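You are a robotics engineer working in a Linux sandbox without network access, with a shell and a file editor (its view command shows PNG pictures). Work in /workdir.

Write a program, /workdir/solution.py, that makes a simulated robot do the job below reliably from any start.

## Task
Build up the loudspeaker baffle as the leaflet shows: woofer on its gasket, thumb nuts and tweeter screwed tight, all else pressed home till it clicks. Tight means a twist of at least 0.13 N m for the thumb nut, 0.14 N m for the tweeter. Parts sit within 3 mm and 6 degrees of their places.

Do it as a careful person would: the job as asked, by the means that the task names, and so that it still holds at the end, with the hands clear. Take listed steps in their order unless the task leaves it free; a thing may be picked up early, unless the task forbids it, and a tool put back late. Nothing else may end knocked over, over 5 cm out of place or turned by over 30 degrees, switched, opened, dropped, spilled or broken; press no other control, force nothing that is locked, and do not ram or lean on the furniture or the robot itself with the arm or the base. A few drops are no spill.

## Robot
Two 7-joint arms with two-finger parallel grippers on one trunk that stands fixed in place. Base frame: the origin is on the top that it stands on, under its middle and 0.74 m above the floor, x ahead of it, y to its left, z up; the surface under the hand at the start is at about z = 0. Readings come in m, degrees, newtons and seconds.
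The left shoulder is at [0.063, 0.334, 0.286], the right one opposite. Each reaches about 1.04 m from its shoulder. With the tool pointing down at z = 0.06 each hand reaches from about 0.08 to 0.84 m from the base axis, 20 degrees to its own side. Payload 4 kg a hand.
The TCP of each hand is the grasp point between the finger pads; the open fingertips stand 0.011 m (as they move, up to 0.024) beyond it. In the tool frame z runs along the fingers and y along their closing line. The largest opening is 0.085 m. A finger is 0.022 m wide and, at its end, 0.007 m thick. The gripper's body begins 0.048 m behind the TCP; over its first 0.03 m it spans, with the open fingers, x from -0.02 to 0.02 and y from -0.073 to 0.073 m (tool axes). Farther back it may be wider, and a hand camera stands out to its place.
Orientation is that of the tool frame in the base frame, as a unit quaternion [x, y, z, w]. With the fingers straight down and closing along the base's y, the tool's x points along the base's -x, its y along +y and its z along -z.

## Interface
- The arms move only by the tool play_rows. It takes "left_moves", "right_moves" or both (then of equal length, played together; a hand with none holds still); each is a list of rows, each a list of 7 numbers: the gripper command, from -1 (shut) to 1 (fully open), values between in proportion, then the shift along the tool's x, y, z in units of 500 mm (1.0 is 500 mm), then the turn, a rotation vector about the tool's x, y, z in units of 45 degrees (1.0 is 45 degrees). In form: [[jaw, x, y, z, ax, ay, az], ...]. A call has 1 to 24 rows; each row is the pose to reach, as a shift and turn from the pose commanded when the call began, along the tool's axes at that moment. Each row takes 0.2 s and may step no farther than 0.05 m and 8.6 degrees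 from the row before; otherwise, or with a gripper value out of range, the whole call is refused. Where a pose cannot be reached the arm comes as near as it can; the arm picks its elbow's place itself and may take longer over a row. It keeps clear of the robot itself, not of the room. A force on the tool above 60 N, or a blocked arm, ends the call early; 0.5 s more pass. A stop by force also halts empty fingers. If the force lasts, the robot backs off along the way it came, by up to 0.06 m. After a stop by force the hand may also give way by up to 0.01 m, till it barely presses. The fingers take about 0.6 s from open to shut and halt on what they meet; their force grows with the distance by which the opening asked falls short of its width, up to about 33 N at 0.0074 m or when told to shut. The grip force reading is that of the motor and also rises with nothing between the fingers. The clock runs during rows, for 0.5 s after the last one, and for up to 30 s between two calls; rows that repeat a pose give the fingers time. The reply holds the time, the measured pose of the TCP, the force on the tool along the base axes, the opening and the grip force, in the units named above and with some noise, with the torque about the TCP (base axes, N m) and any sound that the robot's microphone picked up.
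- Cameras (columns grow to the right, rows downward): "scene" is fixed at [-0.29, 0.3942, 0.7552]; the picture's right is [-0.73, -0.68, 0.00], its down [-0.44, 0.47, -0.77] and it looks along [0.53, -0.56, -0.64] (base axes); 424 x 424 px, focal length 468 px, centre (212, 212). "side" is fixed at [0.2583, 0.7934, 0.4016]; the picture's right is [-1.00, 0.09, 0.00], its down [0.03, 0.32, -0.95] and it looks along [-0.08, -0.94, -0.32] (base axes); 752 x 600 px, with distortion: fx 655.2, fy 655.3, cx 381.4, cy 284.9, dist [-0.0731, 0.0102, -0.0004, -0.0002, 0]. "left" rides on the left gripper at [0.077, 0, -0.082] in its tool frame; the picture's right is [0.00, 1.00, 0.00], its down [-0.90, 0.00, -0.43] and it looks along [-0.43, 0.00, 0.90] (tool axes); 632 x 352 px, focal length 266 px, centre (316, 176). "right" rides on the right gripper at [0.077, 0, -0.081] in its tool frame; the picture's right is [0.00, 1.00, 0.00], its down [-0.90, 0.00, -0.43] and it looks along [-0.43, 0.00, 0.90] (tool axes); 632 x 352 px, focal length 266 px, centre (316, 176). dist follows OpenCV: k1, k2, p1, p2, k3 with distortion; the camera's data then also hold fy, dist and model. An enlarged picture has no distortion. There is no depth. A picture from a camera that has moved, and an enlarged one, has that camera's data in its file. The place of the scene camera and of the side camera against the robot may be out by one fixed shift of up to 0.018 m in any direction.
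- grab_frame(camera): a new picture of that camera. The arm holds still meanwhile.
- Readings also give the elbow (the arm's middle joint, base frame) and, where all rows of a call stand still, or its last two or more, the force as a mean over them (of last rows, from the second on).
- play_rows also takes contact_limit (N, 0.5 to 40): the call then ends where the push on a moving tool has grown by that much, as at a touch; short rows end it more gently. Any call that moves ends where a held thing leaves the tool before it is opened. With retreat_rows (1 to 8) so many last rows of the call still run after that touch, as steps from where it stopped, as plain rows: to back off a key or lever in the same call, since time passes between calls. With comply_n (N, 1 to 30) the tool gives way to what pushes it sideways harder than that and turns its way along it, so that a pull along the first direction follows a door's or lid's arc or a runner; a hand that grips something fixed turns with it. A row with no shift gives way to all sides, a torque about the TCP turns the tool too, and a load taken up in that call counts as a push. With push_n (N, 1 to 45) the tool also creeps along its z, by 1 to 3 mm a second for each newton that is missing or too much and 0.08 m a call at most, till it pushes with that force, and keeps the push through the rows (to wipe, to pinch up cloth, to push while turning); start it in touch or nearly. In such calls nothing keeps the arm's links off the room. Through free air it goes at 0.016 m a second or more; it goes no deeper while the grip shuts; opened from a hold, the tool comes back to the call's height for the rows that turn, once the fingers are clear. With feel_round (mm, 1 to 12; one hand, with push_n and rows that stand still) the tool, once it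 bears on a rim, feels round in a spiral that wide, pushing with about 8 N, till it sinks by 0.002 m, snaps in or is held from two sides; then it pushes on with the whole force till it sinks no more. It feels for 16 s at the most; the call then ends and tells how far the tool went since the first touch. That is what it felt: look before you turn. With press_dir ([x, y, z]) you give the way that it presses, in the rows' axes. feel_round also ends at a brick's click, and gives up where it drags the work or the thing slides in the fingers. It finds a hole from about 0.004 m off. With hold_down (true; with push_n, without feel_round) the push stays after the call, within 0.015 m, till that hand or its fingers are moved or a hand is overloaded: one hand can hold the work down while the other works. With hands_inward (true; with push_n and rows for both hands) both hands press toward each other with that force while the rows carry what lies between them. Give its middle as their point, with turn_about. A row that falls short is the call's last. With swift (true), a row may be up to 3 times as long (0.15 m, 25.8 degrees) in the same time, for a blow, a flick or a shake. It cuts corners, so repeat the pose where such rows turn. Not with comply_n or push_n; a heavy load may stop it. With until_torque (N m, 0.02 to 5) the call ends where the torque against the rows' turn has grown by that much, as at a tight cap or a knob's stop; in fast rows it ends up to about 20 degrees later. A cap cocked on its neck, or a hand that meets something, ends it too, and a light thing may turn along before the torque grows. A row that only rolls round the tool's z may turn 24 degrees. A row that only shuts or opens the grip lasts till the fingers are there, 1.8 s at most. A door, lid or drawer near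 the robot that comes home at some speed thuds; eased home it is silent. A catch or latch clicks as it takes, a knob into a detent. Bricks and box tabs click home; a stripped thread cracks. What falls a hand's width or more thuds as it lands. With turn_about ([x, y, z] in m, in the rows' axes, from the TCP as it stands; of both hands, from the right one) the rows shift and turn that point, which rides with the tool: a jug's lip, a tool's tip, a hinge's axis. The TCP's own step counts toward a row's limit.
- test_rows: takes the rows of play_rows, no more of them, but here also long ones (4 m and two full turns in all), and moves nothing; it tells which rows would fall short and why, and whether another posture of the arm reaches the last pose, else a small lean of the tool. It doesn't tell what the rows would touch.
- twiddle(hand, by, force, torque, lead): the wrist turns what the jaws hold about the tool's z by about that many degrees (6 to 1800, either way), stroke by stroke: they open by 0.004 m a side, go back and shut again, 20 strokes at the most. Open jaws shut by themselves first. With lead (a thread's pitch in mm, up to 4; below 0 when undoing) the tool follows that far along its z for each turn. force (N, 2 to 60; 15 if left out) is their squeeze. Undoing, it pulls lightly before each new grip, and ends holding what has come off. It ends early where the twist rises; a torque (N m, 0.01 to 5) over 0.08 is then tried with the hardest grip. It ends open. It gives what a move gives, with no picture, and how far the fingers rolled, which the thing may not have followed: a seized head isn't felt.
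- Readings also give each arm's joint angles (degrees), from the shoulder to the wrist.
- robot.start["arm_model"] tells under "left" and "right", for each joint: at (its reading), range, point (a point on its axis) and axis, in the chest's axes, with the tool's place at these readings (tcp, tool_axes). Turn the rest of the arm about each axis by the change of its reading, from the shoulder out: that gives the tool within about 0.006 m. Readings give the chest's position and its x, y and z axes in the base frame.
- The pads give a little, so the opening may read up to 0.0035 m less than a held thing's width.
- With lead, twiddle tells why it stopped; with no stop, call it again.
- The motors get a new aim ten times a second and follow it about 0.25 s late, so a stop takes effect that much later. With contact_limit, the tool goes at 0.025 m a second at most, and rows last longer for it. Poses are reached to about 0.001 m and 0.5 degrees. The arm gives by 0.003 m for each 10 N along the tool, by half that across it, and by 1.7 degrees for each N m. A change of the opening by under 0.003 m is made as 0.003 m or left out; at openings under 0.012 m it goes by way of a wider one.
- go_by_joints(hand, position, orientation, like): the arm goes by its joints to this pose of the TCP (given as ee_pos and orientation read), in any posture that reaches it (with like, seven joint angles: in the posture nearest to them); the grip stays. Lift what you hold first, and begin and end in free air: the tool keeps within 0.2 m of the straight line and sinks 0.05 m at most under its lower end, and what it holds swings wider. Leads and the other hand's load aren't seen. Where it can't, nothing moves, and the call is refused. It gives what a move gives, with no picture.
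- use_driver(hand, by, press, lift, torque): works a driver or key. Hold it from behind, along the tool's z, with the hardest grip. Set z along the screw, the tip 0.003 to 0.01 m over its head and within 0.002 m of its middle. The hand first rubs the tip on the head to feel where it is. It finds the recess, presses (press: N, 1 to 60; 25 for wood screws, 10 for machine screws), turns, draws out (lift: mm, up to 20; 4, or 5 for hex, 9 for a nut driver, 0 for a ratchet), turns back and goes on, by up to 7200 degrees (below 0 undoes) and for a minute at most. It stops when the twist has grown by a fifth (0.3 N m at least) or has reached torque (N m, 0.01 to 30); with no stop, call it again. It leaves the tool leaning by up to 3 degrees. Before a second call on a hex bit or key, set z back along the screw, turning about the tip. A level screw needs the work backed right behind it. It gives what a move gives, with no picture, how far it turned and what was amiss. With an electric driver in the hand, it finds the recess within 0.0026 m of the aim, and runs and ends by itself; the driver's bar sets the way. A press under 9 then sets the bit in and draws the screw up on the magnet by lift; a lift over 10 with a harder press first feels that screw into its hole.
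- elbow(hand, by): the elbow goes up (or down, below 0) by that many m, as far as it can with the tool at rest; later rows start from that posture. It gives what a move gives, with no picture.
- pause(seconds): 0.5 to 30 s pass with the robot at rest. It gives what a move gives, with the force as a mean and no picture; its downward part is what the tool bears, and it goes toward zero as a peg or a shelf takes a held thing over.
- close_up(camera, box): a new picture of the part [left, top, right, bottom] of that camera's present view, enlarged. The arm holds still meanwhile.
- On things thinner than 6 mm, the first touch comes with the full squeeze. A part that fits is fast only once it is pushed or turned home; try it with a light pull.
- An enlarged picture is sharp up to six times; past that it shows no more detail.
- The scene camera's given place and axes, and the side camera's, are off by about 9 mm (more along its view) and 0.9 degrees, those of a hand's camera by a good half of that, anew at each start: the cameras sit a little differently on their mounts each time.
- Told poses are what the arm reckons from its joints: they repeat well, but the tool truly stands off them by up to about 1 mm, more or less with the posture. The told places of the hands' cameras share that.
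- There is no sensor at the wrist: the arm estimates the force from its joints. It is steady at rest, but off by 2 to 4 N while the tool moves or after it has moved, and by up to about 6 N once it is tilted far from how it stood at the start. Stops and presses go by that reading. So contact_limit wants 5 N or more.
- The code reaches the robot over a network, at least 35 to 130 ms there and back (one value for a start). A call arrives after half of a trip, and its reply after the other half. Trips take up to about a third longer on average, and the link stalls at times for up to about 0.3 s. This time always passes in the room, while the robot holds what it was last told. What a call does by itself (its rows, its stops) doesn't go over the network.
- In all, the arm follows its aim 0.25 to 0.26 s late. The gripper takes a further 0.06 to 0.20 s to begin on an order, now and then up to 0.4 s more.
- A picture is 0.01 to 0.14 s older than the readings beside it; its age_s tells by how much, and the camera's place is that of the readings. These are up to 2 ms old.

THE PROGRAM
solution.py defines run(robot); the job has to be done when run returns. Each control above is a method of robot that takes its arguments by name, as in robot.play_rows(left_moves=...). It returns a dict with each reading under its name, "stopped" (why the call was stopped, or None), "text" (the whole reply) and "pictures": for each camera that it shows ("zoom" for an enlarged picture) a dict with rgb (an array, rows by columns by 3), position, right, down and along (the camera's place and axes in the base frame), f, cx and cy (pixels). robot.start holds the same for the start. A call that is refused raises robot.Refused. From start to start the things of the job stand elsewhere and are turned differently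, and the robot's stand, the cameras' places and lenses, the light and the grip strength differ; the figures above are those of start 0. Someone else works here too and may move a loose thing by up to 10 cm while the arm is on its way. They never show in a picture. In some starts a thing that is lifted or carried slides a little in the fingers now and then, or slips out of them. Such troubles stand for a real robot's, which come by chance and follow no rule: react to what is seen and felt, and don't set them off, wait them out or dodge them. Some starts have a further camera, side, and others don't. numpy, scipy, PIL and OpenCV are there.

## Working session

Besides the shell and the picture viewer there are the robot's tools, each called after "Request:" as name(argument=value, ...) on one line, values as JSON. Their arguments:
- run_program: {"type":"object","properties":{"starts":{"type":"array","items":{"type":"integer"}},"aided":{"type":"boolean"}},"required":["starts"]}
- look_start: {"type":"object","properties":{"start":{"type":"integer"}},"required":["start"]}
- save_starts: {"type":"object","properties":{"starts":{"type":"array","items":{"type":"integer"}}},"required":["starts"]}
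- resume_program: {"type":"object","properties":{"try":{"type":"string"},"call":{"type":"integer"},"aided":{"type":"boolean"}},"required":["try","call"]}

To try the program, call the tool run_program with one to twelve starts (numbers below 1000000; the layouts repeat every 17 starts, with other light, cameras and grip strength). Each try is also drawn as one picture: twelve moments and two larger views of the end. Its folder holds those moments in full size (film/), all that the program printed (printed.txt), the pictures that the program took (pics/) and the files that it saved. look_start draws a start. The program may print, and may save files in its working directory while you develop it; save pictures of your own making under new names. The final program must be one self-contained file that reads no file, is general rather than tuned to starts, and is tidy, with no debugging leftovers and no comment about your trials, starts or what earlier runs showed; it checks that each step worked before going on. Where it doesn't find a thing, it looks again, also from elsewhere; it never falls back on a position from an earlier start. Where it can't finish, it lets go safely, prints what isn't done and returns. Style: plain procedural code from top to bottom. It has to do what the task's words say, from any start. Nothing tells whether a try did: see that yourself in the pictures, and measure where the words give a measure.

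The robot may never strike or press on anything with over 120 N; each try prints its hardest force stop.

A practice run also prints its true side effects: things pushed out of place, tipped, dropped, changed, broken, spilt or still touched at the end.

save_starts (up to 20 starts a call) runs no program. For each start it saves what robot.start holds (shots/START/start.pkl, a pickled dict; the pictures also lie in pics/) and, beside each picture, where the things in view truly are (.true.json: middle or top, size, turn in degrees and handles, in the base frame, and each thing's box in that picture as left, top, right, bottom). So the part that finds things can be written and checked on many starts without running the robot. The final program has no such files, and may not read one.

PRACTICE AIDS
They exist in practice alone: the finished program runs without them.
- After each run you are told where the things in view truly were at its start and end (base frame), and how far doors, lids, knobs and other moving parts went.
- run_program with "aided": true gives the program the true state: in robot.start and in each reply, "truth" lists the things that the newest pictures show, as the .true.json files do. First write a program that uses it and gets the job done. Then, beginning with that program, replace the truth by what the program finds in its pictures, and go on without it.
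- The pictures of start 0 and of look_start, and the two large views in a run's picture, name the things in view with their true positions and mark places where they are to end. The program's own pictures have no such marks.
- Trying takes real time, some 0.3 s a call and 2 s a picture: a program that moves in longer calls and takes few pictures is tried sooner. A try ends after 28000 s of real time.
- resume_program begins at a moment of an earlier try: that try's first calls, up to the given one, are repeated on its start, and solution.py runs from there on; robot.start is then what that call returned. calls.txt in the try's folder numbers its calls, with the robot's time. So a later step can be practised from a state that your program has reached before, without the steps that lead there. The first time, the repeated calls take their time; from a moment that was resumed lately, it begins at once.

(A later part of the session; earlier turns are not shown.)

```bash
cd /workdir && python tools/lg.py 017_start21 3 | cut -c1-2600; python tools/lg.py 017_start22 5 | cut -c1-2600;  python tools/lg.py 017_start19 0 | cut -c1-2600
```

```text
STEP 3 nut: PLAN nut l final 1.0 15 15 [298.0, -204.0, 0.0]; fit nut 0.10; 156l cl5 CONTACT; LOWER 4.6; TROUBLE no way leads there; TROUBLE no way leads there; TROUBLE no way leads there; TROUBLE no way leads there; TROUBLE no way leads there; TROUBLE no way leads there; TROUBLE no way leads there; TROUBLE no way leads there; FAILED no way leads there;

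STEP 5 nut: PLAN nut l final 1.4 15 15 [235.0, -417.0, 0.0]; fit nut 0.10; 235l  the held thing left the tool one; TROUBLE the hand was stopped as it drew back; 236 test_rows l 24   left hand would fall short: row 4, 5, 6, 7, 8, 9, 10 (row 4: joint 4 at its end (1 is at the shoulder); short by 0.036 m and 0.0 degrees; another posture of the arm reaches the last pose); TROUBLE no way leads there; 237 test_rows l 24   left hand would fall short: row 4, 5, 6, 7, 8, 9, 10 (row 4: joint 4 at its end (1 is at the shoulder); short by 0.036 m and 0.0 degrees; another posture of the arm reaches the last pose); TROUBLE no way leads there; 238 test_rows l 24   left hand would fall short: row 4, 5, 6, 7, 8, 9, 10 (row 4: joint 4 at its end (1 is at the shoulder); short by 0.036 m and 0.0 degrees; another posture of the arm reaches the last pose); TROUBLE no way leads there; 239 test_rows l 24   left hand would fall short: row 4, 5, 6, 7, 8, 9, 10 (row 4: joint 4 at its end (1 is at the shoulder); short by 0.036 m and 0.0 degrees; another posture of the arm reaches the last pose); TROUBLE no way leads there; 240 test_rows l 24   left hand would fall short: row 4, 5, 6, 7, 8, 9, 10 (row 4: joint 4 at its end (1 is at the shoulder); short by 0.036 m and 0.0 degrees; another posture of the arm reaches the last pose); TROUBLE no way leads there; 241 test_rows l 24   left hand would fall short: row 4, 5, 6, 7, 8, 9, 10 (row 4: joint 4 at its end (1 is at the shoulder); short by 0.036 m and 0.0 degrees; another posture of the arm reaches the last pose); TROUBLE no way leads there; 242 test_rows l 24   left hand would fall short: row 4, 5, 6, 7, 8, 9, 10 (row 4: joint 4 at its end (1 is at the shoulder); short by 0.036 m and 0.0 degrees; another posture of the arm reaches the last pose); TROUBLE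 no way leads there; FAILED no way leads there;

STEP 0 gasket: 63r go_by_joints ; PLAN gasket l final 1.7 0 0 [298.0, -35.0, 8.0]; 75l  the held thing left the tool one; TROUBLE the hand was stopped on its way; FOUND gasket [328.0, -120.0, 10.0] [0.0, 0.0, 1.0]; 107r go_by_joints ; PLAN gasket l final 1.7 0 0 [328.0, -120.0, 8.0]; fit gasket 0.35; fit gasket 0.39; TROUBLE the part is not where it was; fit gasket 0.40; fit gasket 0.52; fit gasket 0.39; fit gasket 0.52; fit gasket 0.48; fit gasket 0.54; fit gasket 0.41; fit gasket 0.40; fit gasket 0.42; fit gasket 0.42; fit gasket 0.48; fit gasket 0.54; fit gasket 0.39; fit gasket 0.39; fit gasket 0.42; fit gasket 0.41; TROUBLE no gasket is to be seen; FOUND gasket [329.0, -120.0, 9.0] [0.0, 0.0, 1.0]; PLAN gasket r final 1.7 0 0 [329.0, -120.0, 8.0]; fit gasket 0.15; fit gasket 0.43; fit gasket 0.20; fit gasket 0.27; TROUBLE the part is not seen in the fingers; fit gasket 0.18; fit gasket 0.23; 211r cl6 ; 212r cl5 CONTACT; 218r go_by_joints ; PLAN gasket l final 2.3 0 0 [332.0, -118.0, 8.0]; fit gasket 0.16; fit gasket 0.33; TROUBLE the part is not where it was; fit gasket 0.40; fit gasket 0.51; fit gasket 0.41; fit gasket 0.54; fit gasket 0.44; fit gasket 0.44; fit gasket 0.40; fit gasket 0.51; fit gasket 0.39; fit gasket 0.51; fit gasket 0.46; fit gasket 0.47; fit gasket 0.34; fit gasket 0.39; fit gasket 0.37; fit gasket 0.41; fit gasket 0.41; fit gasket 0.34; fit gasket 0.39; fit gasket 0.38; fit gasket 0.41; fit gasket 0.41; TROUBLE no gasket is to be seen; FOUND gasket [329.0, -119.0, 10.0] [0.0, 0.0, 1.0]; 308r go_by_joints ; PLAN gasket l final 2.9 0 0 [329.0, -119.0, 8.0]; fit gasket 0.16; fit gasket 0.32; TROUBLE the part is not where it was; fit gasket 0.50; fit gasket 0.51; fit gasket 0.52; fit gasket 0.26; fit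 gasket 0.46; fit gasket 0.50; fit gasket 0.48; fit gasket 0.47; fit gasket 0.28; fit gasket 0.46; FOUND gasket [329.0, -118.0, 10.0] [0.0, 0.0, 1.0]; PLAN gasket r final 1.7 0 0 [329.0, -118.0, 8.0]; fit gasket 0.32; fit gasket 0.42; TROUBLE the fingers did not get the part; FAILED the fingers did not get the part;
```

```bash
cd /workdir && for s in 18 23 26 27; do echo; echo "#### $s"; python tools/lg.py 017_start$s all 0.4 | sed -E 's/[0-9]+[lr] twiddle[^;]*;//g; s/[0-9]+[lr] (cl5|P[0-9]+) (CONTACT)?;//g; s/heard: //g' | cut -c1-1500; done
```

```text
#### 18
1r go_by_joints ; 4l go_by_joints ; fit woofer 0.09; fit woofer 0.09; fit woofer 0.12; fit woofer 0.17; fit tweete 0.14; fit tweete 0.05; fit tweete 0.38; fit tweete 0.10; fit tweete 0.08; fit tweete 0.04; fit tweete 0.08; fit tweete 0.00; fit tweete 0.00; FOUND tweeter [491.0, -367.0, 18.0] [0.0, 0.0, 1.0]; fit tube 0.10; fit tube 0.21; fit tube 0.08; fit tube 0.16; fit tube 0.13; fit tube 0.20; fit tube 0.12; fit tube 0.18; fit tube 0.06; fit tube 0.11; fit tube 0.38; fit tube 0.37; FOUND tube [640.0, -371.0, 18.0] [-1.0, -0.0, -0.0]; fit tube 0.10; fit tube 0.21; fit tube 0.08; fit tube 0.16; fit tube 0.13; fit tube 0.20; fit tube 0.12; fit tube 0.18; fit tube 0.06; fit tube 0.11; fit tube 0.38; fit tube 0.37; fit tube 0.14; fit tube 0.24; FOUND tube [505.0, -199.0, 40.0] [0.0, 0.0, 1.0]; fit large  0.13; fit large  0.15; fit large  0.16; fit large  0.14; fit large  0.00; fit large  0.00; fit large  0.38; fit large  0.15; fit large  0.09; FOUND large coil [502.0, -42.0, 10.0] [0.0, 0.0, 1.0]; fit small  0.31; fit small  0.27; fit small  0.19; fit small  0.22; fit small  0.00; fit small  0.00; fit small  0.14; fit small  0.14; fit small  0.16; fit small  0.16; fit small  0.16; fit small  0.14; FOUND bass capacitor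 [456.0, -296.0, 7.0] [0.0, 1.0, 0.0]; fit resist 0.04; fit resist 0.33; fit resist 0.10; fit resist 0.32; fit resist 0.33; fit resist 0.35; fit resist 0.34; fit resist 0.33; fit resist 0.21; fit resist 0.27; fit resist 0.25; fit resist 0.23; fit resist 0.21; fit r
STEP 0 gasket: PLAN gasket l final 1.7 0 0 [297.0, 166.0, 8.0];  LOWER 1.3; SEAT [0.2, 0.2, -0.1]; 
STEP 1 woofer: PLAN woofer r final -0.2 0 0 [465.0, 181.0, 0.0];  LOWER -0.5; SEAT [-0.1, 0.0, -0.1]; 
STEP 2 nut: PLAN nut r final 0.8 0 0 [246.0, -67.0, 0.0];  LOWER 4.3; SEAT [0.0, -0.0, 5.0];       133r  right hand out of reach, approached as far as the arm can: row 17 (row 17: joint 7 at its end (1 is at the shoulder); short by 0.001 m and 4.0 degrees); 134r  right hand out of reach, approached as far as the arm can: row 1 (row 1: joint 7 at its end (1 is at the shoulder); short by 0.0 m and 16.0 degrees);   TOP -0.8; 
STEP 3 nut: PLAN nut r final 0.8 0 0 [219.0, 45.0, 0.0]; fit nut 0.32; fit baffle 0.22;  LOWER 4.7; SEAT [-0.0, 0.2, 4.0];      TOP -0.5; 
STEP 4 nut: 186r go_by_joints ; PLAN nut l final 0.8 0 0 [244.0, -143.0, 0.0];  LOWER 4.6; SEAT [0.0, 0.1, 4.7];      TOP -0.7; 
STEP 5 nut: PLAN nut l final 0.8 0 0 [170.0, 8.0, 0.0]; fit nut 0.00; fit nut 0.03; TROUBLE the part is not where it was; FOUND nut [156.0, -42.0, 7.0] [0.0, 0.0, 1.0]; PLAN nut l final 0.8 0 0 [156.0, -42.0, 0.0];  LOWER 4.6; SEAT [0.0, 0.0, 4.9];       TOP -0.5; 
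STEP 6 tweeter: PLAN tweeter r final 0.4 0 0 [491.0, -367.0, -0.0];  LOWER 4.1; SEAT [0.1, -0.1, 4.1];    TOP -0.8; 
STEP 7 board: PLAN board l final 0.9 0 0 [307.0, -301.0, -0.0];  LOWER 0.9; SEAT [0.0, -0.0, 1.5];  TOP 0.4; 355l P20 snap; PUSH 20: -0.9 (0.5 -0.3); 
STEP 8 treble capacitor: PLAN treble capacitor l final 4.6 -35 55 [142.0, -90.0, 5.0]; fit treble 0.27; WATCH True -60 30 224;  LOWER 7.5;  PUSH 9: 7.3 (-0.1 -0.5); 378l P14 snap; PUSH 14: 0.5 (0.3 -0.2); SEAT [0.2, 0.0, 0.4];  TOP -0.7;  PUSH 20: -1.0 (0.2 -0.2); 
STEP 9 resistor: PLAN resistor l detour 15.1 45 45 [151.0, -270.0, 4.0]; 410l cl6 ;  PLAN resistor l final 4.6 -35 55 [176.0, -104.0, 5.0]; WATCH True -60 31 223;  LOWER 6.6;  PUSH 9: 4.9 (-0.4 -0.1); 439l P14 snap; PUSH 14: -0.1 (-0.5 -0.4); SEAT [0.1, -0.0, 0.7];  TOP -0.2;  PUSH 20: -0.6 (0.1 -0.1); 
STEP 10 bass capacitor: 460l go_by_joints ; PLAN bass capacitor r detour 7.8 0 0 [447.0, -305.0, 7.0]; fit bass c 0.37; 475r cl6 ;  PLAN bass capacitor l final 4.5 -30 60 [357.0, -310.0, 7.0]; WATCH True -60 39 195;  LOWER 6.5;  PUSH 9: 4.2 (-0.4 -0.4); 505l P14 snap; PUSH 14: -0.2 (-0.3 -0.3); SEAT [0.1, -0.1, 1.3];  TOP -0.5;  PUSH 20: -0.6 (0.1 0.0); 
STEP 11 large coil: PLAN large coil l final 0.4 0 0 [502.0, -42.0, -0.0];  LOWER 1.3; SEAT [0.1, 0.1, 0.0];  TOP 0.6; 550l P20 snap; PUSH 20: -1.0 (-0.2 -0.4); 
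STEP 12 small coil: PLAN small coil l final 1.6 15 15 [178.0, -440.0, -0.0];  LOWER 1.2; SEAT [0.0, 0.1, 0.9];  TOP 0.4;  PUSH 20: 0.0 (0.0 -0.1); 583l P30 snap; PUSH 30: -0.7 (0.0 0.0); 
STEP 13 tube: PLAN tube r final -0.3 0 0 [505.0, -199.0, -0.0];  LOWER 0.7; SEAT [-0.0, 0.1, 1.7];  TOP 0.8; 615r P20 snap; PUSH 20: -0.7 (0.5 1.0); 
STEP 14 tube: PLAN tube r detour 10.5 19 12 [602.0, -362.0, 19.0]; 632r cl6 ;  PLAN tube l final 3.2 -33 60 [145.0, -24.0, 19.0]; fit tube 0.39; WATCH True -60 32 228;  LOWER 1.7; SEAT [0.3, -0.1, 1.5];  TOP 0.9; 671l P20 snap; PUSH 20: -1.1 (0.2 -1.6); 672l  the held thing left the tool one; TROUBLE the hand was stopped as it drew back; SEAT [0.2, -0.0, 0.5];  TOP -0.4;  PUSH 20: -0.4 (0.0 -1.5); 683l  the held thing left the tool one; TROUBLE the hand was stopped as it drew back; SEAT [0.2, -0.0, 0.3];  TOP -0.4;  PUSH 20: -0.6 (0.4 -1.3);

#### 23
1r go_by_joints ; 4l go_by_joints ; fit woofer 0.17; fit woofer 0.18; fit woofer 0.08; fit woofer 0.11; fit tweete 0.10; fit tweete 0.09; fit tweete 0.13; fit tweete 0.16; fit tweete 0.14; fit tweete 0.10; fit tweete 0.00; fit tweete 0.00; fit tweete 0.10; fit tweete 0.10; FOUND tweeter [658.0, -372.0, 18.0] [0.0, 0.0, 1.0]; fit tube 0.07; fit tube 0.18; fit tube 0.06; fit tube 0.10; fit tube 0.10; fit tube 0.12; fit tube 0.38; fit tube 0.09; fit tube 0.11; fit tube 0.06; fit tube 0.14; fit tube 0.35; fit tube 0.36; FOUND tube [520.0, -352.0, 40.0] [0.0, 0.0, 1.0]; fit tube 0.07; fit tube 0.18; fit tube 0.06; fit tube 0.10; fit tube 0.10; fit tube 0.12; fit tube 0.38; fit tube 0.09; fit tube 0.11; fit tube 0.06; fit tube 0.14; fit tube 0.35; fit tube 0.36; fit tube 0.09; fit tube 0.24; fit tube 0.24; FOUND tube [442.0, -307.0, 18.0] [-1.0, 0.0, -0.0]; fit large  0.34; fit large  0.15; fit large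  0.11; fit large  0.19; fit large  0.20; fit large  0.16; fit large  0.00; fit large  0.00; fit large  0.15; fit large  0.14; fit large  0.27; fit large  0.22; fit small  0.24; fit small  0.23; fit small  0.00; fit small  0.00; fit small  0.25; fit small  0.27; fit small  0.19; fit small  0.19; FOUND small coil [505.0, -178.0, 10.0] [0.0, 0.0, 1.0]; FOUND bass capacitor [489.0, -416.0, 6.0] [0.0, 1.0, 0.0]; FOUND resistor [331.0, -453.0, 4.0] [0.0, 1.0, 0.0]; fit woofer 0.27; fit woofer 0.32; FOUND board [278.0, -307.0, 13.0] [0.0, 0.0, 1.0]; fit large  0.25; fit large  0.22; fit large
STEP 0 gasket: PLAN gasket r final 1.7 0 0 [297.0, 165.0, 8.0];  LOWER 0.7; SEAT [0.1, -0.1, -0.0]; 
STEP 1 woofer: PLAN woofer r final -0.2 0 0 [466.0, 179.0, 0.0];  LOWER 0.0; SEAT [-0.1, -0.3, 0.6]; 
STEP 2 nut: PLAN nut l final 0.8 0 0 [500.0, 50.0, 0.0];  LOWER 5.1; SEAT [-0.0, -0.1, 5.1];      TOP -0.4; 
STEP 3 nut: PLAN nut l final 0.8 0 0 [155.0, -176.0, -0.0]; fit nut 0.08;  LOWER 4.8; SEAT [0.0, -0.0, 4.8];      TOP -0.8; 
STEP 4 nut: PLAN nut r final 0.8 0 0 [148.0, 112.0, 0.0]; fit nut 0.27;  LOWER 4.9; SEAT [0.0, -0.0, 5.3];      TOP -0.7; 
STEP 5 nut: PLAN nut l final 0.8 0 0 [234.0, -240.0, 0.0]; fit nut 0.09;  LOWER 4.9; SEAT [0.0, 0.0, 5.0];      TOP -0.5; 
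STEP 6 tweeter: PLAN tweeter r final 1.1 -15 -15 [658.0, -372.0, -0.0]; fit tweete 0.17;  LOWER 11.0;  PUSH 9: 10.9 (0.1 0.0); 286r P10feel3 went: [-0.0005, 0.0015, -0.0076] | it sank and bears again, or is held from two sides one; PUSH 10: 3.6 (-0.4 1.7); SEAT [-0.0, -0.1, 4.6];    TOP -0.4; 
STEP 7 board: 309r go_by_joints ; PLAN board l final 1.0 0 0 [278.0, -307.0, -0.0]; fit board 0.11; fit board 0.36; fit board 0.26; fit baffle 0.30; fit board 0.21;  LOWER 10.2;  PUSH 9: 7.1 (0.4 -0.6); 331l P10feel3 went: [-0.0021, -0.001, -0.0052]; PUSH 10: 1.8 (-1.6 -1.5); fit board 0.18; fit board 0.19; SEAT None; TROUBLE the part is not on its place; FOUND board [310.0, -200.0, 31.0] [0.0, 0.0, 1.0]; PLAN board l final 0.9 0 0 [310.0, -200.0, 18.0]; fit board 0.26;  LOWER 3.8; SEAT [-0.1, -0.0, 2.6];   TOP 7.7; TROUBLE the part stands too high to be pressed; fit board 0.28; fit board 0.30; SEAT None; TROUBLE the part is not on its place; FOUND board [377.0, -208.0, 31.0] [0.0, 0.0, 1.0]; PLAN board l final 0.9 0 0 [377.0, -208.0, 18.0]; fit board 0.37;  LOWER 0.5; SEAT [-0.0, -0.1, 1.2];  TOP 0.8;  PUSH 20: 0.4 (0.3 -0.2); 434l P30 snap | stops so far: 1, the hardest at 60 N | the force on the tool passed its limit at 60 N (the readings are from after the stop) one; PUSH 30: -0.4 (0.5 -0.3); 435l  stops so far: 1, the hardest at 60 N; 
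STEP 8 treble capacitor: PLAN treble capacitor l final 4.9 -40 50 [223.0, -50.0, 5.0]; 438l  stops so far: 1, the hardest at 60 N; fit treble 0.29; 440l  stops so far: 1, the hardest at 60 N; 441l  stops so far: 1, the hardest at 60 N; 442l  stops so far: 1, the hardest at 60 N; 443l cl7 stops so far: 1, the hardest at 60 N; 444l  stops so far: 1, the hardest at 60 N; 445l  stops so far: 1, the hardest at 60 N; 447l  stops so far: 1, the hardest at 60 N; 448l  stops so far: 1, the hardest at 60 N; 451r  stops so far: 1, the hardest at 60 N; WATCH True -60 38 195; 452l  stops so far: 1, the hardest at 60 N; 453l  stops so far: 1, the hardest at 60 N; 454l  stops so far: 1, the hardest at 60 N; 457l  stops so far: 1, the hardest at 60 N; 458l  stops so far: 1, the hardest at 60 N; 459l  stops so far: 1, the hardest at 60 N; 460l  stops so far: 1, the hardest at 60 N; 461l cl5 stops so far: 1, the hardest at 60 N | CONTACT; LOWER 7.0; 462l P9 stops so far: 1, the hardest at 60 N; PUSH 9: 6.4 (0.2 -0.3); 463l P14 stops so far: 1, the hardest at 60 N; PUSH 14: 4.1 (-0.3 -0.1); 464l P20 snap | stops so far: 1, the hardest at 60 N; PUSH 20: -0.1 (-0.0 -0.3); 465l  stops so far: 1, the hardest at 60 N; 466l  stops so far: 1, the hardest at 60 N; 467l  stops so far: 1, the hardest at 60 N; 468l  stops so far: 1, the hardest at 60 N; 469l  stops so far: 1, the hardest at 60 N; 470l  stops so far: 1, the hardest at 60 N; 472r  stops so far: 1, the hardest at 60 N; 475l  stops so far: 1,
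STEP 9 resistor: 488l  stops so far: 1, the hardest at 60 N; 489l  stops so far: 1, the hardest at 60 N; PLAN resistor r detour 12.7 0 0 [325.0, -451.0, 4.0]; 492r  stops so far: 1, the hardest at 60 N; fit resist 0.05; 494r  stops so far: 1, the hardest at 60 N; 495r  stops so far: 1, the hardest at 60 N; 496r cl7 stops so far: 1, the hardest at 60 N; 497r  stops so far: 1, the hardest at 60 N; 498r  stops so far: 1, the hardest at 60 N; 500r  stops so far: 1, the hardest at 60 N; 502r  stops so far: 1, the hardest at 60 N; 503r cl6 stops so far: 1, the hardest at 60 N; 504r cl5 stops so far: 1, the hardest at 60 N | CONTACT; 505r  stops so far: 1, the hardest at 60 N; 506r  stops so far: 1, the hardest at 60 N; 508r  stops so far: 1, the hardest at 60 N; PLAN resistor l final 4.8 -30 60 [362.0, -304.0, 5.0]; 511l  stops so far: 1, the hardest at 60 N; 512l  stops so far: 1, the hardest at 60 N; 514l  stops so far: 1, the hardest at 60 N; 515l  stops so far: 1, the hardest at 60 N; 516l cl7 stops so far: 1, the hardest at 60 N; 517l  stops so far: 1, the hardest at 60 N; 518l  stops so far: 1, the hardest at 60 N; 520l  stops so far: 1, the hardest at 60 N; 521l  stops so far: 1, the hardest at 60 N; 524r  stops so far: 1, the hardest at 60 N; WATCH True -60 38 195; 525l  stops so far: 1, the hardest at 60 N; 528l  stops so far: 1, the hardest at 60 N; 529l cl5 stops so far: 1, the hardest at 60 N | CONTACT; LOWER 6.9; 530l P9 stops so far: 1, the hardest at 60 N; PUSH 9: 6.
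STEP 10 bass capacitor: 563l  stops so far: 1, the hardest at 60 N; 564l  stops so far: 1, the hardest at 60 N; PLAN bass capacitor r detour 7.8 0 0 [479.0, -421.0, 6.0]; 567r  stops so far: 1, the hardest at 60 N; fit bass c 0.36; 569r  stops so far: 1, the hardest at 60 N; 570r  stops so far: 1, the hardest at 60 N; 571r cl7 stops so far: 1, the hardest at 60 N; 572r  stops so far: 1, the hardest at 60 N; 573r  stops so far: 1, the hardest at 60 N; 575r  stops so far: 1, the hardest at 60 N; 577r  stops so far: 1, the hardest at 60 N; 578r cl6 stops so far: 1, the hardest at 60 N; 579r cl5 stops so far: 1, the hardest at 60 N | CONTACT; 580r  stops so far: 1, the hardest at 60 N; 581r  stops so far: 1, the hardest at 60 N; 583r  stops so far: 1, the hardest at 60 N; PLAN bass capacitor l final 4.5 -30 60 [360.0, -308.0, 7.0]; 586l  stops so far: 1, the hardest at 60 N; 587l  stops so far: 1, the hardest at 60 N; 589l  stops so far: 1, the hardest at 60 N; 590l  stops so far: 1, the hardest at 60 N; 591l  stops so far: 1, the hardest at 60 N; 592l cl7 stops so far: 1, the hardest at 60 N; 593l  stops so far: 1, the hardest at 60 N; 594l  stops so far: 1, the hardest at 60 N; 596l  stops so far: 1, the hardest at 60 N; 599r  stops so far: 1, the hardest at 60 N; WATCH True -60 38 225; 600l  stops so far: 1, the hardest at 60 N; 603l  stops so far: 1, the hardest at 60 N; 604l cl5 stops so far: 1, the hardest at 60 N | CONTACT; LOWER 7.0; 605l P9 stops so far: 1, the hardest a
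STEP 11 large coil: PLAN large coil l final 1.8 30 30 [158.0, -400.0, -0.0]; 628l  stops so far: 1, the hardest at 60 N; 629l  stops so far: 1, the hardest at 60 N; fit large  0.06; 631l  stops so far: 1, the hardest at 60 N; 632l  stops so far: 1, the hardest at 60 N; 633l cl7 stops so far: 1, the hardest at 60 N; 634l  stops so far: 1, the hardest at 60 N; 635l  stops so far: 1, the hardest at 60 N; 637l  stops so far: 1, the hardest at 60 N; 640r  stops so far: 1, the hardest at 60 N; WATCH True -60 32 259; 641l  stops so far: 1, the hardest at 60 N; 644l  stops so far: 1, the hardest at 60 N; 645l  stops so far: 1, the hardest at 60 N; 646l  stops so far: 1, the hardest at 60 N; 647l  stops so far: 1, the hardest at 60 N; 648l cl5 stops so far: 1, the hardest at 60 N | CONTACT; LOWER 1.8; 649l  stops so far: 1, the hardest at 60 N; 650l  stops so far: 1, the hardest at 60 N; 652r  stops so far: 1, the hardest at 60 N; 655l  stops so far: 1, the hardest at 60 N; SEAT [0.1, 0.1, 2.3]; 658l  stops so far: 1, the hardest at 60 N; 659l  stops so far: 1, the hardest at 60 N; 660l cl7 stops so far: 1, the hardest at 60 N; 661l cl5 stops so far: 1, the hardest at 60 N | CONTACT; TOP 1.4; 662l P20 stops so far: 1, the hardest at 60 N; PUSH 20: 1.0 (0.1 -0.3); 663l P30 snap | stops so far: 1, the hardest at 60 N; PUSH 30: -0.1 (0.3 0.0); 664l  stops so far: 1, the hardest at 60 N; 665l  stops so far: 1, the hardest at 60 N; 
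STEP 12 small coil: PLAN small coil l final 0.5 0 0 [505.0, -178.0, -0.0]; 668l  stops so far: 1, the hardest at 60 N; 669l  stops so far: 1, the hardest at 60 N; fit small  0.21; 671l  stops so far: 1, the hardest at 60 N; 672l  stops so far: 1, the hardest at 60 N; 673l  stops so far: 1, the hardest at 60 N; 674l cl7 stops so far: 1, the hardest at 60 N; 675l  stops so far: 1, the hardest at 60 N; 676l  stops so far: 1, the hardest at 60 N; 678l  stops so far: 1, the hardest at 60 N; 679l  stops so far: 1, the hardest at 60 N; 681l  stops so far: 1, the hardest at 60 N; 682l  stops so far: 1, the hardest at 60 N; 683l  stops so far: 1, the hardest at 60 N; 684l  stops so far: 1, the hardest at 60 N; 685l cl5 stops so far: 1, the hardest at 60 N | CONTACT; LOWER 1.5; 686l  stops so far: 1, the hardest at 60 N; 687l  stops so far: 1, the hardest at 60 N; 690l  stops so far: 1, the hardest at 60 N; SEAT [-0.0, -0.1, 1.5]; 693l  stops so far: 1, the hardest at 60 N; 694l  stops so far: 1, the hardest at 60 N; 695l cl7 stops so far: 1, the hardest at 60 N; 696l cl5 stops so far: 1, the hardest at 60 N | CONTACT; TOP 0.8; 697l P20 stops so far: 1, the hardest at 60 N; PUSH 20: 0.4 (0.1 -0.1); 698l P30 snap | stops so far: 1, the hardest at 60 N; PUSH 30: -0.5 (0.2 -0.3); 699l  stops so far: 1, the hardest at 60 N; 700l  stops so far: 1, the hardest at 60 N; 
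STEP 13 tube: 702l  stops so far: 1, the hardest at 60 N; 703l  stops so far: 1, the hardest at 60 N; PLAN tube r final -0.3 0 0 [520.0, -352.0, 0.0]; 706r  stops so far: 1, the hardest at 60 N; 708r  stops so far: 1, the hardest at 60 N; 709r  stops so far: 1, the hardest at 60 N; 710r cl7 stops so far: 1, the hardest at 60 N; 711r  stops so far: 1, the hardest at 60 N; 712r  stops so far: 1, the hardest at 60 N; 714r  stops so far: 1, the hardest at 60 N; 715r  stops so far: 1, the hardest at 60 N; 717r  stops so far: 1, the hardest at 60 N; 719r  stops so far: 1, the hardest at 60 N; 721r  stops so far: 1, the hardest at 60 N; 722r cl5 stops so far: 1, the hardest at 60 N | CONTACT; LOWER 0.6; 723r  stops so far: 1, the hardest at 60 N; 724r  stops so far: 1, the hardest at 60 N; 727r  stops so far: 1, the hardest at 60 N; SEAT [0.2, 0.0, 2.0]; 730r  stops so far: 1, the hardest at 60 N; 731r  stops so far: 1, the hardest at 60 N; 732r cl7 stops so far: 1, the hardest at 60 N; 733r cl5 stops so far: 1, the hardest at 60 N | CONTACT; TOP 0.9; 734r P20 snap | stops so far: 1, the hardest at 60 N; PUSH 20: -0.7 (0.3 0.4); 735r  stops so far: 1, the hardest at 60 N; 736r  stops so far: 1, the hardest at 60 N; 
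STEP 14 tube: PLAN tube r final 6.4 33 -60 [443.0, -268.0, 19.0]; 739r  stops so far: 1, the hardest at 60 N; 741r  stops so far: 1, the hardest at 60 N; 742r  stops so far: 1, the hardest at 60 N; 743r  stops so far: 1, the hardest at 60 N; 744r  stops so far: 1, the hardest at 60 N; 745r  stops so far: 1, the hardest at 60 N; 746r cl7 stops so far: 1, the hardest at 60 N; 747r  stops so far: 1, the hardest at 60 N; 748r  stops so far: 1, the hardest at 60 N; 750r  stops so far: 1, the hardest at 60 N; 751r  stops so far: 1, the hardest at 60 N; 754l  stops so far: 1, the hardest at 60 N; 755l  stops so far: 1, the hardest at 60 N; WATCH True 15 40 199; 756r  stops so far: 1, the hardest at 60 N; fit tube 0.19; 759r  stops so far: 1, the hardest at 60 N; 762r  stops so far: 1, the hardest at 60 N; 763r cl5 stops so far: 1, the hardest at 60 N | CONTACT; LOWER 2.2; 764r  stops so far: 1, the hardest at 60 N; 765r  stops so far: 1, the hardest at 60 N; 767l  stops so far: 1, the hardest at 60 N; 768l  stops so far: 1, the hardest at 60 N; 771r  stops so far: 1, the hardest at 60 N; SEAT [0.2, -0.2, 2.5]; 774r  stops so far: 1, the hardest at 60 N; 775r  stops so far: 1, the hardest at 60 N; 776r cl7 stops so far: 1, the hardest at 60 N; 777r cl5 stops so far: 1, the hardest at 60 N | CONTACT; TOP 1.0; 778r P20 snap | stops so far: 1, the hardest at 60 N; PUSH 20: -0.7 (0.5 0.4); 779r  stops so far: 1, the hardest at 60 N; 780r  stops so far: 1, the hardest at 60 N; 781r  stops

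#### 26
1r go_by_joints ; 4l go_by_joints ; fit woofer 0.14; fit woofer 0.19; fit woofer 0.09; fit woofer 0.11; FOUND board [431.0, -316.0, 13.0] [0.0, 0.0, 1.0]; fit tweete 0.10; fit tweete 0.10; fit tweete 0.11; fit tweete 0.10; fit tweete 0.09; fit tweete 0.10; fit tweete 0.29; fit tweete 0.37; fit tweete 0.00; fit tweete 0.00; FOUND tweeter [483.0, -388.0, 18.0] [0.0, 0.0, 1.0]; fit tube 0.35; fit tube 0.36; fit tube 0.30; fit tube 0.32; fit tube 0.11; fit tube 0.20; fit tube 0.05; fit tube 0.13; fit tube 0.12; fit tube 0.12; fit tube 0.11; fit tube 0.23; fit tube 0.15; fit tube 0.23; fit tube 0.15; fit tube 0.20; fit tube 0.11; fit tube 0.30; fit tube 0.13; fit tube 0.35; FOUND tube [598.0, -360.0, 18.0] [-1.0, 0.0, -0.0]; fit tube 0.35; fit tube 0.36; fit tube 0.30; fit tube 0.32; fit tube 0.11; fit tube 0.20; fit tube 0.05; fit tube 0.13; fit tube 0.12; fit tube 0.12; fit tube 0.11; fit tube 0.23; fit tube 0.15; fit tube 0.23; fit tube 0.15; fit tube 0.20; fit tube 0.12; fit tube 0.28; fit tube 0.08; fit tube 0.15; fit large  0.00; fit large  0.01; fit large  0.24; fit large  0.16; fit large  0.18; fit large  0.14; fit large  0.13; fit large  0.10; fit large  0.15; fit large  0.11; fit large  0.14; fit large  0.15; fit small  0.26; fit small  0.27; fit small  0.21; fit small  0.18; fit small  0.00; fit small  0.06; fit small  0.03; fit small  0.01; fit small  0.37; fit small  0.10; fit small  0.12; FOUND treble capacitor [394.0, -445.0, 5.0] [0.0, 1.0, 0.0]; fit resist 0.29; f
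STEP 0 gasket: PLAN gasket l final 1.7 0 0 [297.0, 166.0, 8.0];  LOWER 0.4; SEAT [0.1, -0.1, 0.2]; 
STEP 1 woofer: PLAN woofer r final -0.3 0 0 [468.0, 149.0, 0.0];  LOWER 0.0; SEAT [-0.3, 0.1, -0.6]; 
STEP 2 nut: PLAN nut l final 0.8 0 0 [249.0, -1.0, 0.0]; fit nut 0.22;  LOWER 4.2; SEAT [0.0, 0.0, 4.6];      TOP 0.8; 
STEP 3 nut: PLAN nut r final 0.8 0 0 [511.0, -2.0, 0.0]; fit nut 0.27;  LOWER 4.2; SEAT [-0.0, -0.0, 5.1];      TOP -0.3; 
STEP 4 nut: PLAN nut r final 0.8 0 0 [172.0, 46.0, 0.0];  LOWER 4.8; SEAT [0.0, 0.0, 5.5];      TOP 0.1; 
STEP 5 nut: PLAN nut l final 1.0 0 0 [152.0, -7.0, 0.0];  LOWER 4.0; SEAT [0.0, 0.0, 4.6];      TOP -0.6; 
STEP 6 tweeter: 288l go_by_joints ; PLAN tweeter r final 0.4 0 0 [483.0, -388.0, -0.0];  LOWER 3.7; SEAT [0.0, 0.0, 4.2];    TOP -0.5; 
STEP 7 board: PLAN board r final 1.0 0 0 [431.0, -316.0, -0.0]; fit baffle 0.28;  LOWER 0.8; SEAT [0.1, -0.0, 0.8];  TOP 0.4; 357r P20 snap; PUSH 20: -0.5 (0.5 0.1); 
STEP 8 treble capacitor: PLAN treble capacitor r detour 19.0 -45 -45 [400.0, -440.0, 5.0]; 375r cl6 ;  PLAN treble capacitor l final 5.6 -30 60 [370.0, -303.0, 5.0]; WATCH True -60 30 195;  LOWER 7.1;  PUSH 9: 5.7 (-0.3 -0.2); 406l P14 snap; PUSH 14: 0.4 (-0.0 -0.3); SEAT [0.1, -0.2, 0.8];  TOP -0.3;  PUSH 20: -0.6 (0.1 0.1); 
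STEP 9 resistor: PLAN resistor r detour 9.4 -15 -15 [469.0, -432.0, 4.0]; 440r cl6 ;  PLAN resistor l final 5.1 -45 45 [468.0, -323.0, 5.0]; WATCH True -60 38 196;  LOWER 7.4;  PUSH 9: 7.2 (-0.2 -0.7);  PUSH 14: 7.0 (-0.3 -0.7);  LOWER 7.2;  PUSH 9: 5.1 (0.0 -0.3); 483l P14 snap; PUSH 14: 0.4 (0.0 -0.6); SEAT [0.1, 0.1, 1.0];  TOP -0.2;  PUSH 20: -0.6 (0.0 -0.1); 
STEP 10 bass capacitor: PLAN bass capacitor l final 4.6 -30 60 [165.0, -152.0, 7.0]; WATCH True -60 38 196;  LOWER 7.7;  PUSH 9: 7.2 (-0.3 -0.4);  PUSH 14: 4.2 (-0.2 -0.2); 525l P20 snap; PUSH 20: 0.0 (-0.2 -0.2); SEAT [-0.0, -0.1, 1.0];  TOP -0.4;  PUSH 20: -0.6 (0.1 -0.1); 
STEP 11 large coil: PLAN large coil l final 0.7 0 0 [90.0, -206.0, -0.0];  LOWER 0.8; SEAT [0.1, 0.1, -0.0];  TOP 1.1;  PUSH 20: 0.8 (0.0 -0.1); 572l P30 snap; PUSH 30: -0.1 (-0.1 -0.3); 
STEP 12 small coil: PLAN small coil l final 0.5 0 0 [215.0, -243.0, -0.0];  LOWER 1.2; SEAT [0.2, 0.0, 1.4];  TOP 0.8;  PUSH 20: 0.4 (0.1 -0.2); 607l P30 snap; PUSH 30: -0.4 (0.1 -0.2); 
STEP 13 tube: PLAN tube l detour 6.1 3 3 [214.0, -102.0, 19.0]; 623l cl6 ;  PLAN tube l final 3.2 -33 60 [224.0, -184.0, 19.0]; fit tube 0.11; WATCH True -45 39 199;  LOWER 1.8; SEAT [0.1, -0.1, 1.5];  TOP 1.5; 664l P20 snap; PUSH 20: -0.0 (0.4 -0.4); 
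STEP 14 tube: PLAN tube r detour 7.0 -27 -27 [579.0, -395.0, 19.0]; 683r cl6 ;  PLAN tube r final 3.7 -33 60 [444.0, -357.0, 19.0]; fit tube 0.11; WATCH True 45 32 198;  LOWER 1.0; SEAT [-0.2, 0.2, 1.7];  TOP 1.2; 727r P20 snap; PUSH 20: -0.2 (0.2 0.2);

#### 27
1r go_by_joints ; 4l go_by_joints ; fit woofer 0.21; fit woofer 0.22; fit woofer 0.08; fit woofer 0.13; fit tweete 0.39; fit tweete 0.11; fit tweete 0.11; fit tweete 0.10; fit tweete 0.11; fit tweete 0.13; fit tweete 0.34; FOUND tweeter [471.0, -418.0, 18.0] [0.0, 0.0, 1.0]; fit tube 0.11; fit tube 0.22; fit tube 0.15; fit tube 0.14; fit tube 0.16; fit tube 0.17; fit tube 0.13; fit tube 0.22; fit tube 0.06; fit tube 0.16; fit tube 0.10; fit tube 0.25; fit tube 0.11; fit tube 0.16; FOUND tube [559.0, -352.0, 18.0] [-1.0, -0.0, -0.0]; fit tube 0.11; fit tube 0.22; fit tube 0.15; fit tube 0.14; fit tube 0.16; fit tube 0.17; fit tube 0.13; fit tube 0.22; fit tube 0.06; fit tube 0.16; fit tube 0.10; fit tube 0.25; fit tube 0.11; fit tube 0.16; fit tube 0.12; fit tube 0.12; fit tube 0.15; fit tube 0.14; fit tube 0.31; FOUND tube [468.0, -311.0, 18.0] [-1.0, 0.0, -0.0]; fit large  0.15; fit large  0.16; fit large  0.21; fit large  0.16; fit large  0.30; fit large  0.15; fit large  0.15; fit large  0.12; fit large  0.15; fit large  0.12; fit large  0.19; fit large  0.22; fit large  0.23; fit small  0.27; fit small  0.28; fit small  0.29; fit small  0.17; fit small  0.25; fit small  0.15; fit small  0.25; fit small  0.19; fit small  0.26; fit small  0.15; fit small  0.17; fit small  0.26; FOUND treble capacitor [492.0, -238.0, 5.0] [0.0, 1.0, 0.0]; fit resist 0.31; fit resist 0.27; fit resist 0.19; fit resist 0.30; fit resist 0.18; fit resist 0.16; fit resist 0.21; fit resist 0.21; fi
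STEP 0 gasket: PLAN gasket l final 1.7 0 0 [297.0, 166.0, 8.0];  LOWER 0.7; SEAT [0.2, 0.2, 0.1]; 
STEP 1 woofer: PLAN woofer r final -0.2 0 0 [457.0, 166.0, 0.0];  LOWER -0.4; SEAT [-0.1, -0.3, 0.4]; 
STEP 2 nut: PLAN nut r final 0.8 0 0 [180.0, 18.0, 0.0]; fit nut 0.16; TROUBLE the fingers did not get the part; FOUND nut [255.0, 27.0, 7.0] [0.0, 0.0, 1.0]; PLAN nut r final 0.8 0 0 [125.0, 110.0, 0.0]; fit nut 0.28;  LOWER 4.5; SEAT [-0.0, -0.0, 4.8];      TOP -0.4; 
STEP 3 nut: 160r go_by_joints ; PLAN nut l final 0.8 0 0 [130.0, -189.0, 0.0]; fit nut 0.28;  LOWER 4.6; SEAT [-0.0, -0.0, 4.9];      TOP -0.5; 
STEP 4 nut: PLAN nut l final 0.8 0 0 [255.0, 27.0, -0.0];  LOWER 4.7; SEAT [0.0, 0.0, 5.1];        TOP -0.7; 
STEP 5 nut: 245l go_by_joints ; PLAN nut r final 0.8 0 0 [490.0, -165.0, -0.0];  LOWER 4.4; SEAT [0.1, 0.0, 4.9];      TOP -0.8; 
STEP 6 tweeter: PLAN tweeter r final 0.4 0 0 [471.0, -418.0, -0.0];  LOWER 3.7; SEAT [0.1, -0.0, 4.2];    TOP -0.5; 
STEP 7 board: 326 test_rows l 24   left hand would fall short: row 8 (row 8: joint 4 at its end (1 is at the shoulder); short by 0.016 m and 0.0 degrees; another posture of the arm reaches the last pose); PLAN board l final 2.3 15 15 [319.0, -317.0, -0.0];  LOWER 1.2; SEAT [0.2, 0.1, 1.4];  TOP 0.6; 356l P20 snap; PUSH 20: -0.4 (0.4 -1.2); 
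STEP 8 treble capacitor: PLAN treble capacitor r detour 8.4 0 0 [486.0, -238.0, 5.0]; 375r cl6 ;  PLAN treble capacitor l final 4.9 -30 60 [358.0, -307.0, 5.0]; WATCH True -60 38 195;  LOWER 7.1;  PUSH 9: 6.6 (0.0 -0.2);  PUSH 14: 4.3 (-0.1 -0.2); 403l P20 snap; PUSH 20: -0.1 (-0.4 -0.4); SEAT [0.1, 0.1, 0.0];  TOP -0.7;  PUSH 20: -0.8 (0.2 -0.1); 
STEP 9 resistor: PLAN resistor r detour 7.9 0 0 [647.0, -389.0, 5.0]; 438r cl6 ;  PLAN resistor l final 4.9 -40 50 [461.0, 162.0, 5.0]; WATCH True -60 38 195;  LOWER 7.0;  PUSH 9: 6.0 (-0.4 -0.3);  PUSH 14: 3.7 (-0.3 -0.2); 468l P20 snap; PUSH 20: -0.1 (-0.3 -0.2); SEAT [0.2, 0.0, 0.9];  TOP -0.3;  PUSH 20: -0.5 (0.1 -0.1); 
STEP 10 bass capacitor: PLAN bass capacitor r final 8.6 60 -30 [198.0, -202.0, 7.0]; fit bass c 0.24; WATCH True 120 38 196;  LOWER 6.8;  PUSH 9: 5.1 (0.5 -0.1);  PUSH 14: 3.9 (0.3 0.2); 514r P20 snap; PUSH 20: -0.1 (0.6 0.0); SEAT [0.0, -0.1, -0.0];  TOP -0.4;  PUSH 20: -0.6 (0.2 0.1); 
STEP 11 large coil: 535r go_by_joints ; PLAN large coil l final 0.4 0 0 [204.0, -37.0, -0.0]; fit large  0.23;  LOWER 1.0; SEAT [0.1, 0.1, -0.1];  TOP 0.9;  PUSH 20: 0.6 (-0.2 0.0); 570l P30 snap; PUSH 30: -0.4 (-0.2 0.0); 
STEP 12 small coil: PLAN small coil l final 0.4 0 0 [112.0, -97.0, -0.0]; fit small  0.25;  LOWER 1.1; SEAT [0.2, -0.0, 1.5];  TOP 0.7;  PUSH 20: 0.3 (0.5 -0.2); 600l P30 snap; PUSH 30: -0.4 (0.4 -0.3); 
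STEP 13 tube: PLAN tube r final 3.9 -33 60 [592.0, -374.0, 19.0]; WATCH True 45 39 199;  LOWER 2.6; SEAT [-0.1, 0.1, 1.7];  TOP 0.9; 641r P20 snap; PUSH 20: -0.6 (0.2 0.3); 
STEP 14 tube: PLAN tube l final 6.5 33 -60 [496.0, -339.0, 19.0]; WATCH True -45 40 230;  LOWER 1.5; SEAT [-0.1, -0.2, 1.6];  TOP 1.0; 688l P20 snap; PUSH 20: -0.2 (0.4 -0.7);
```

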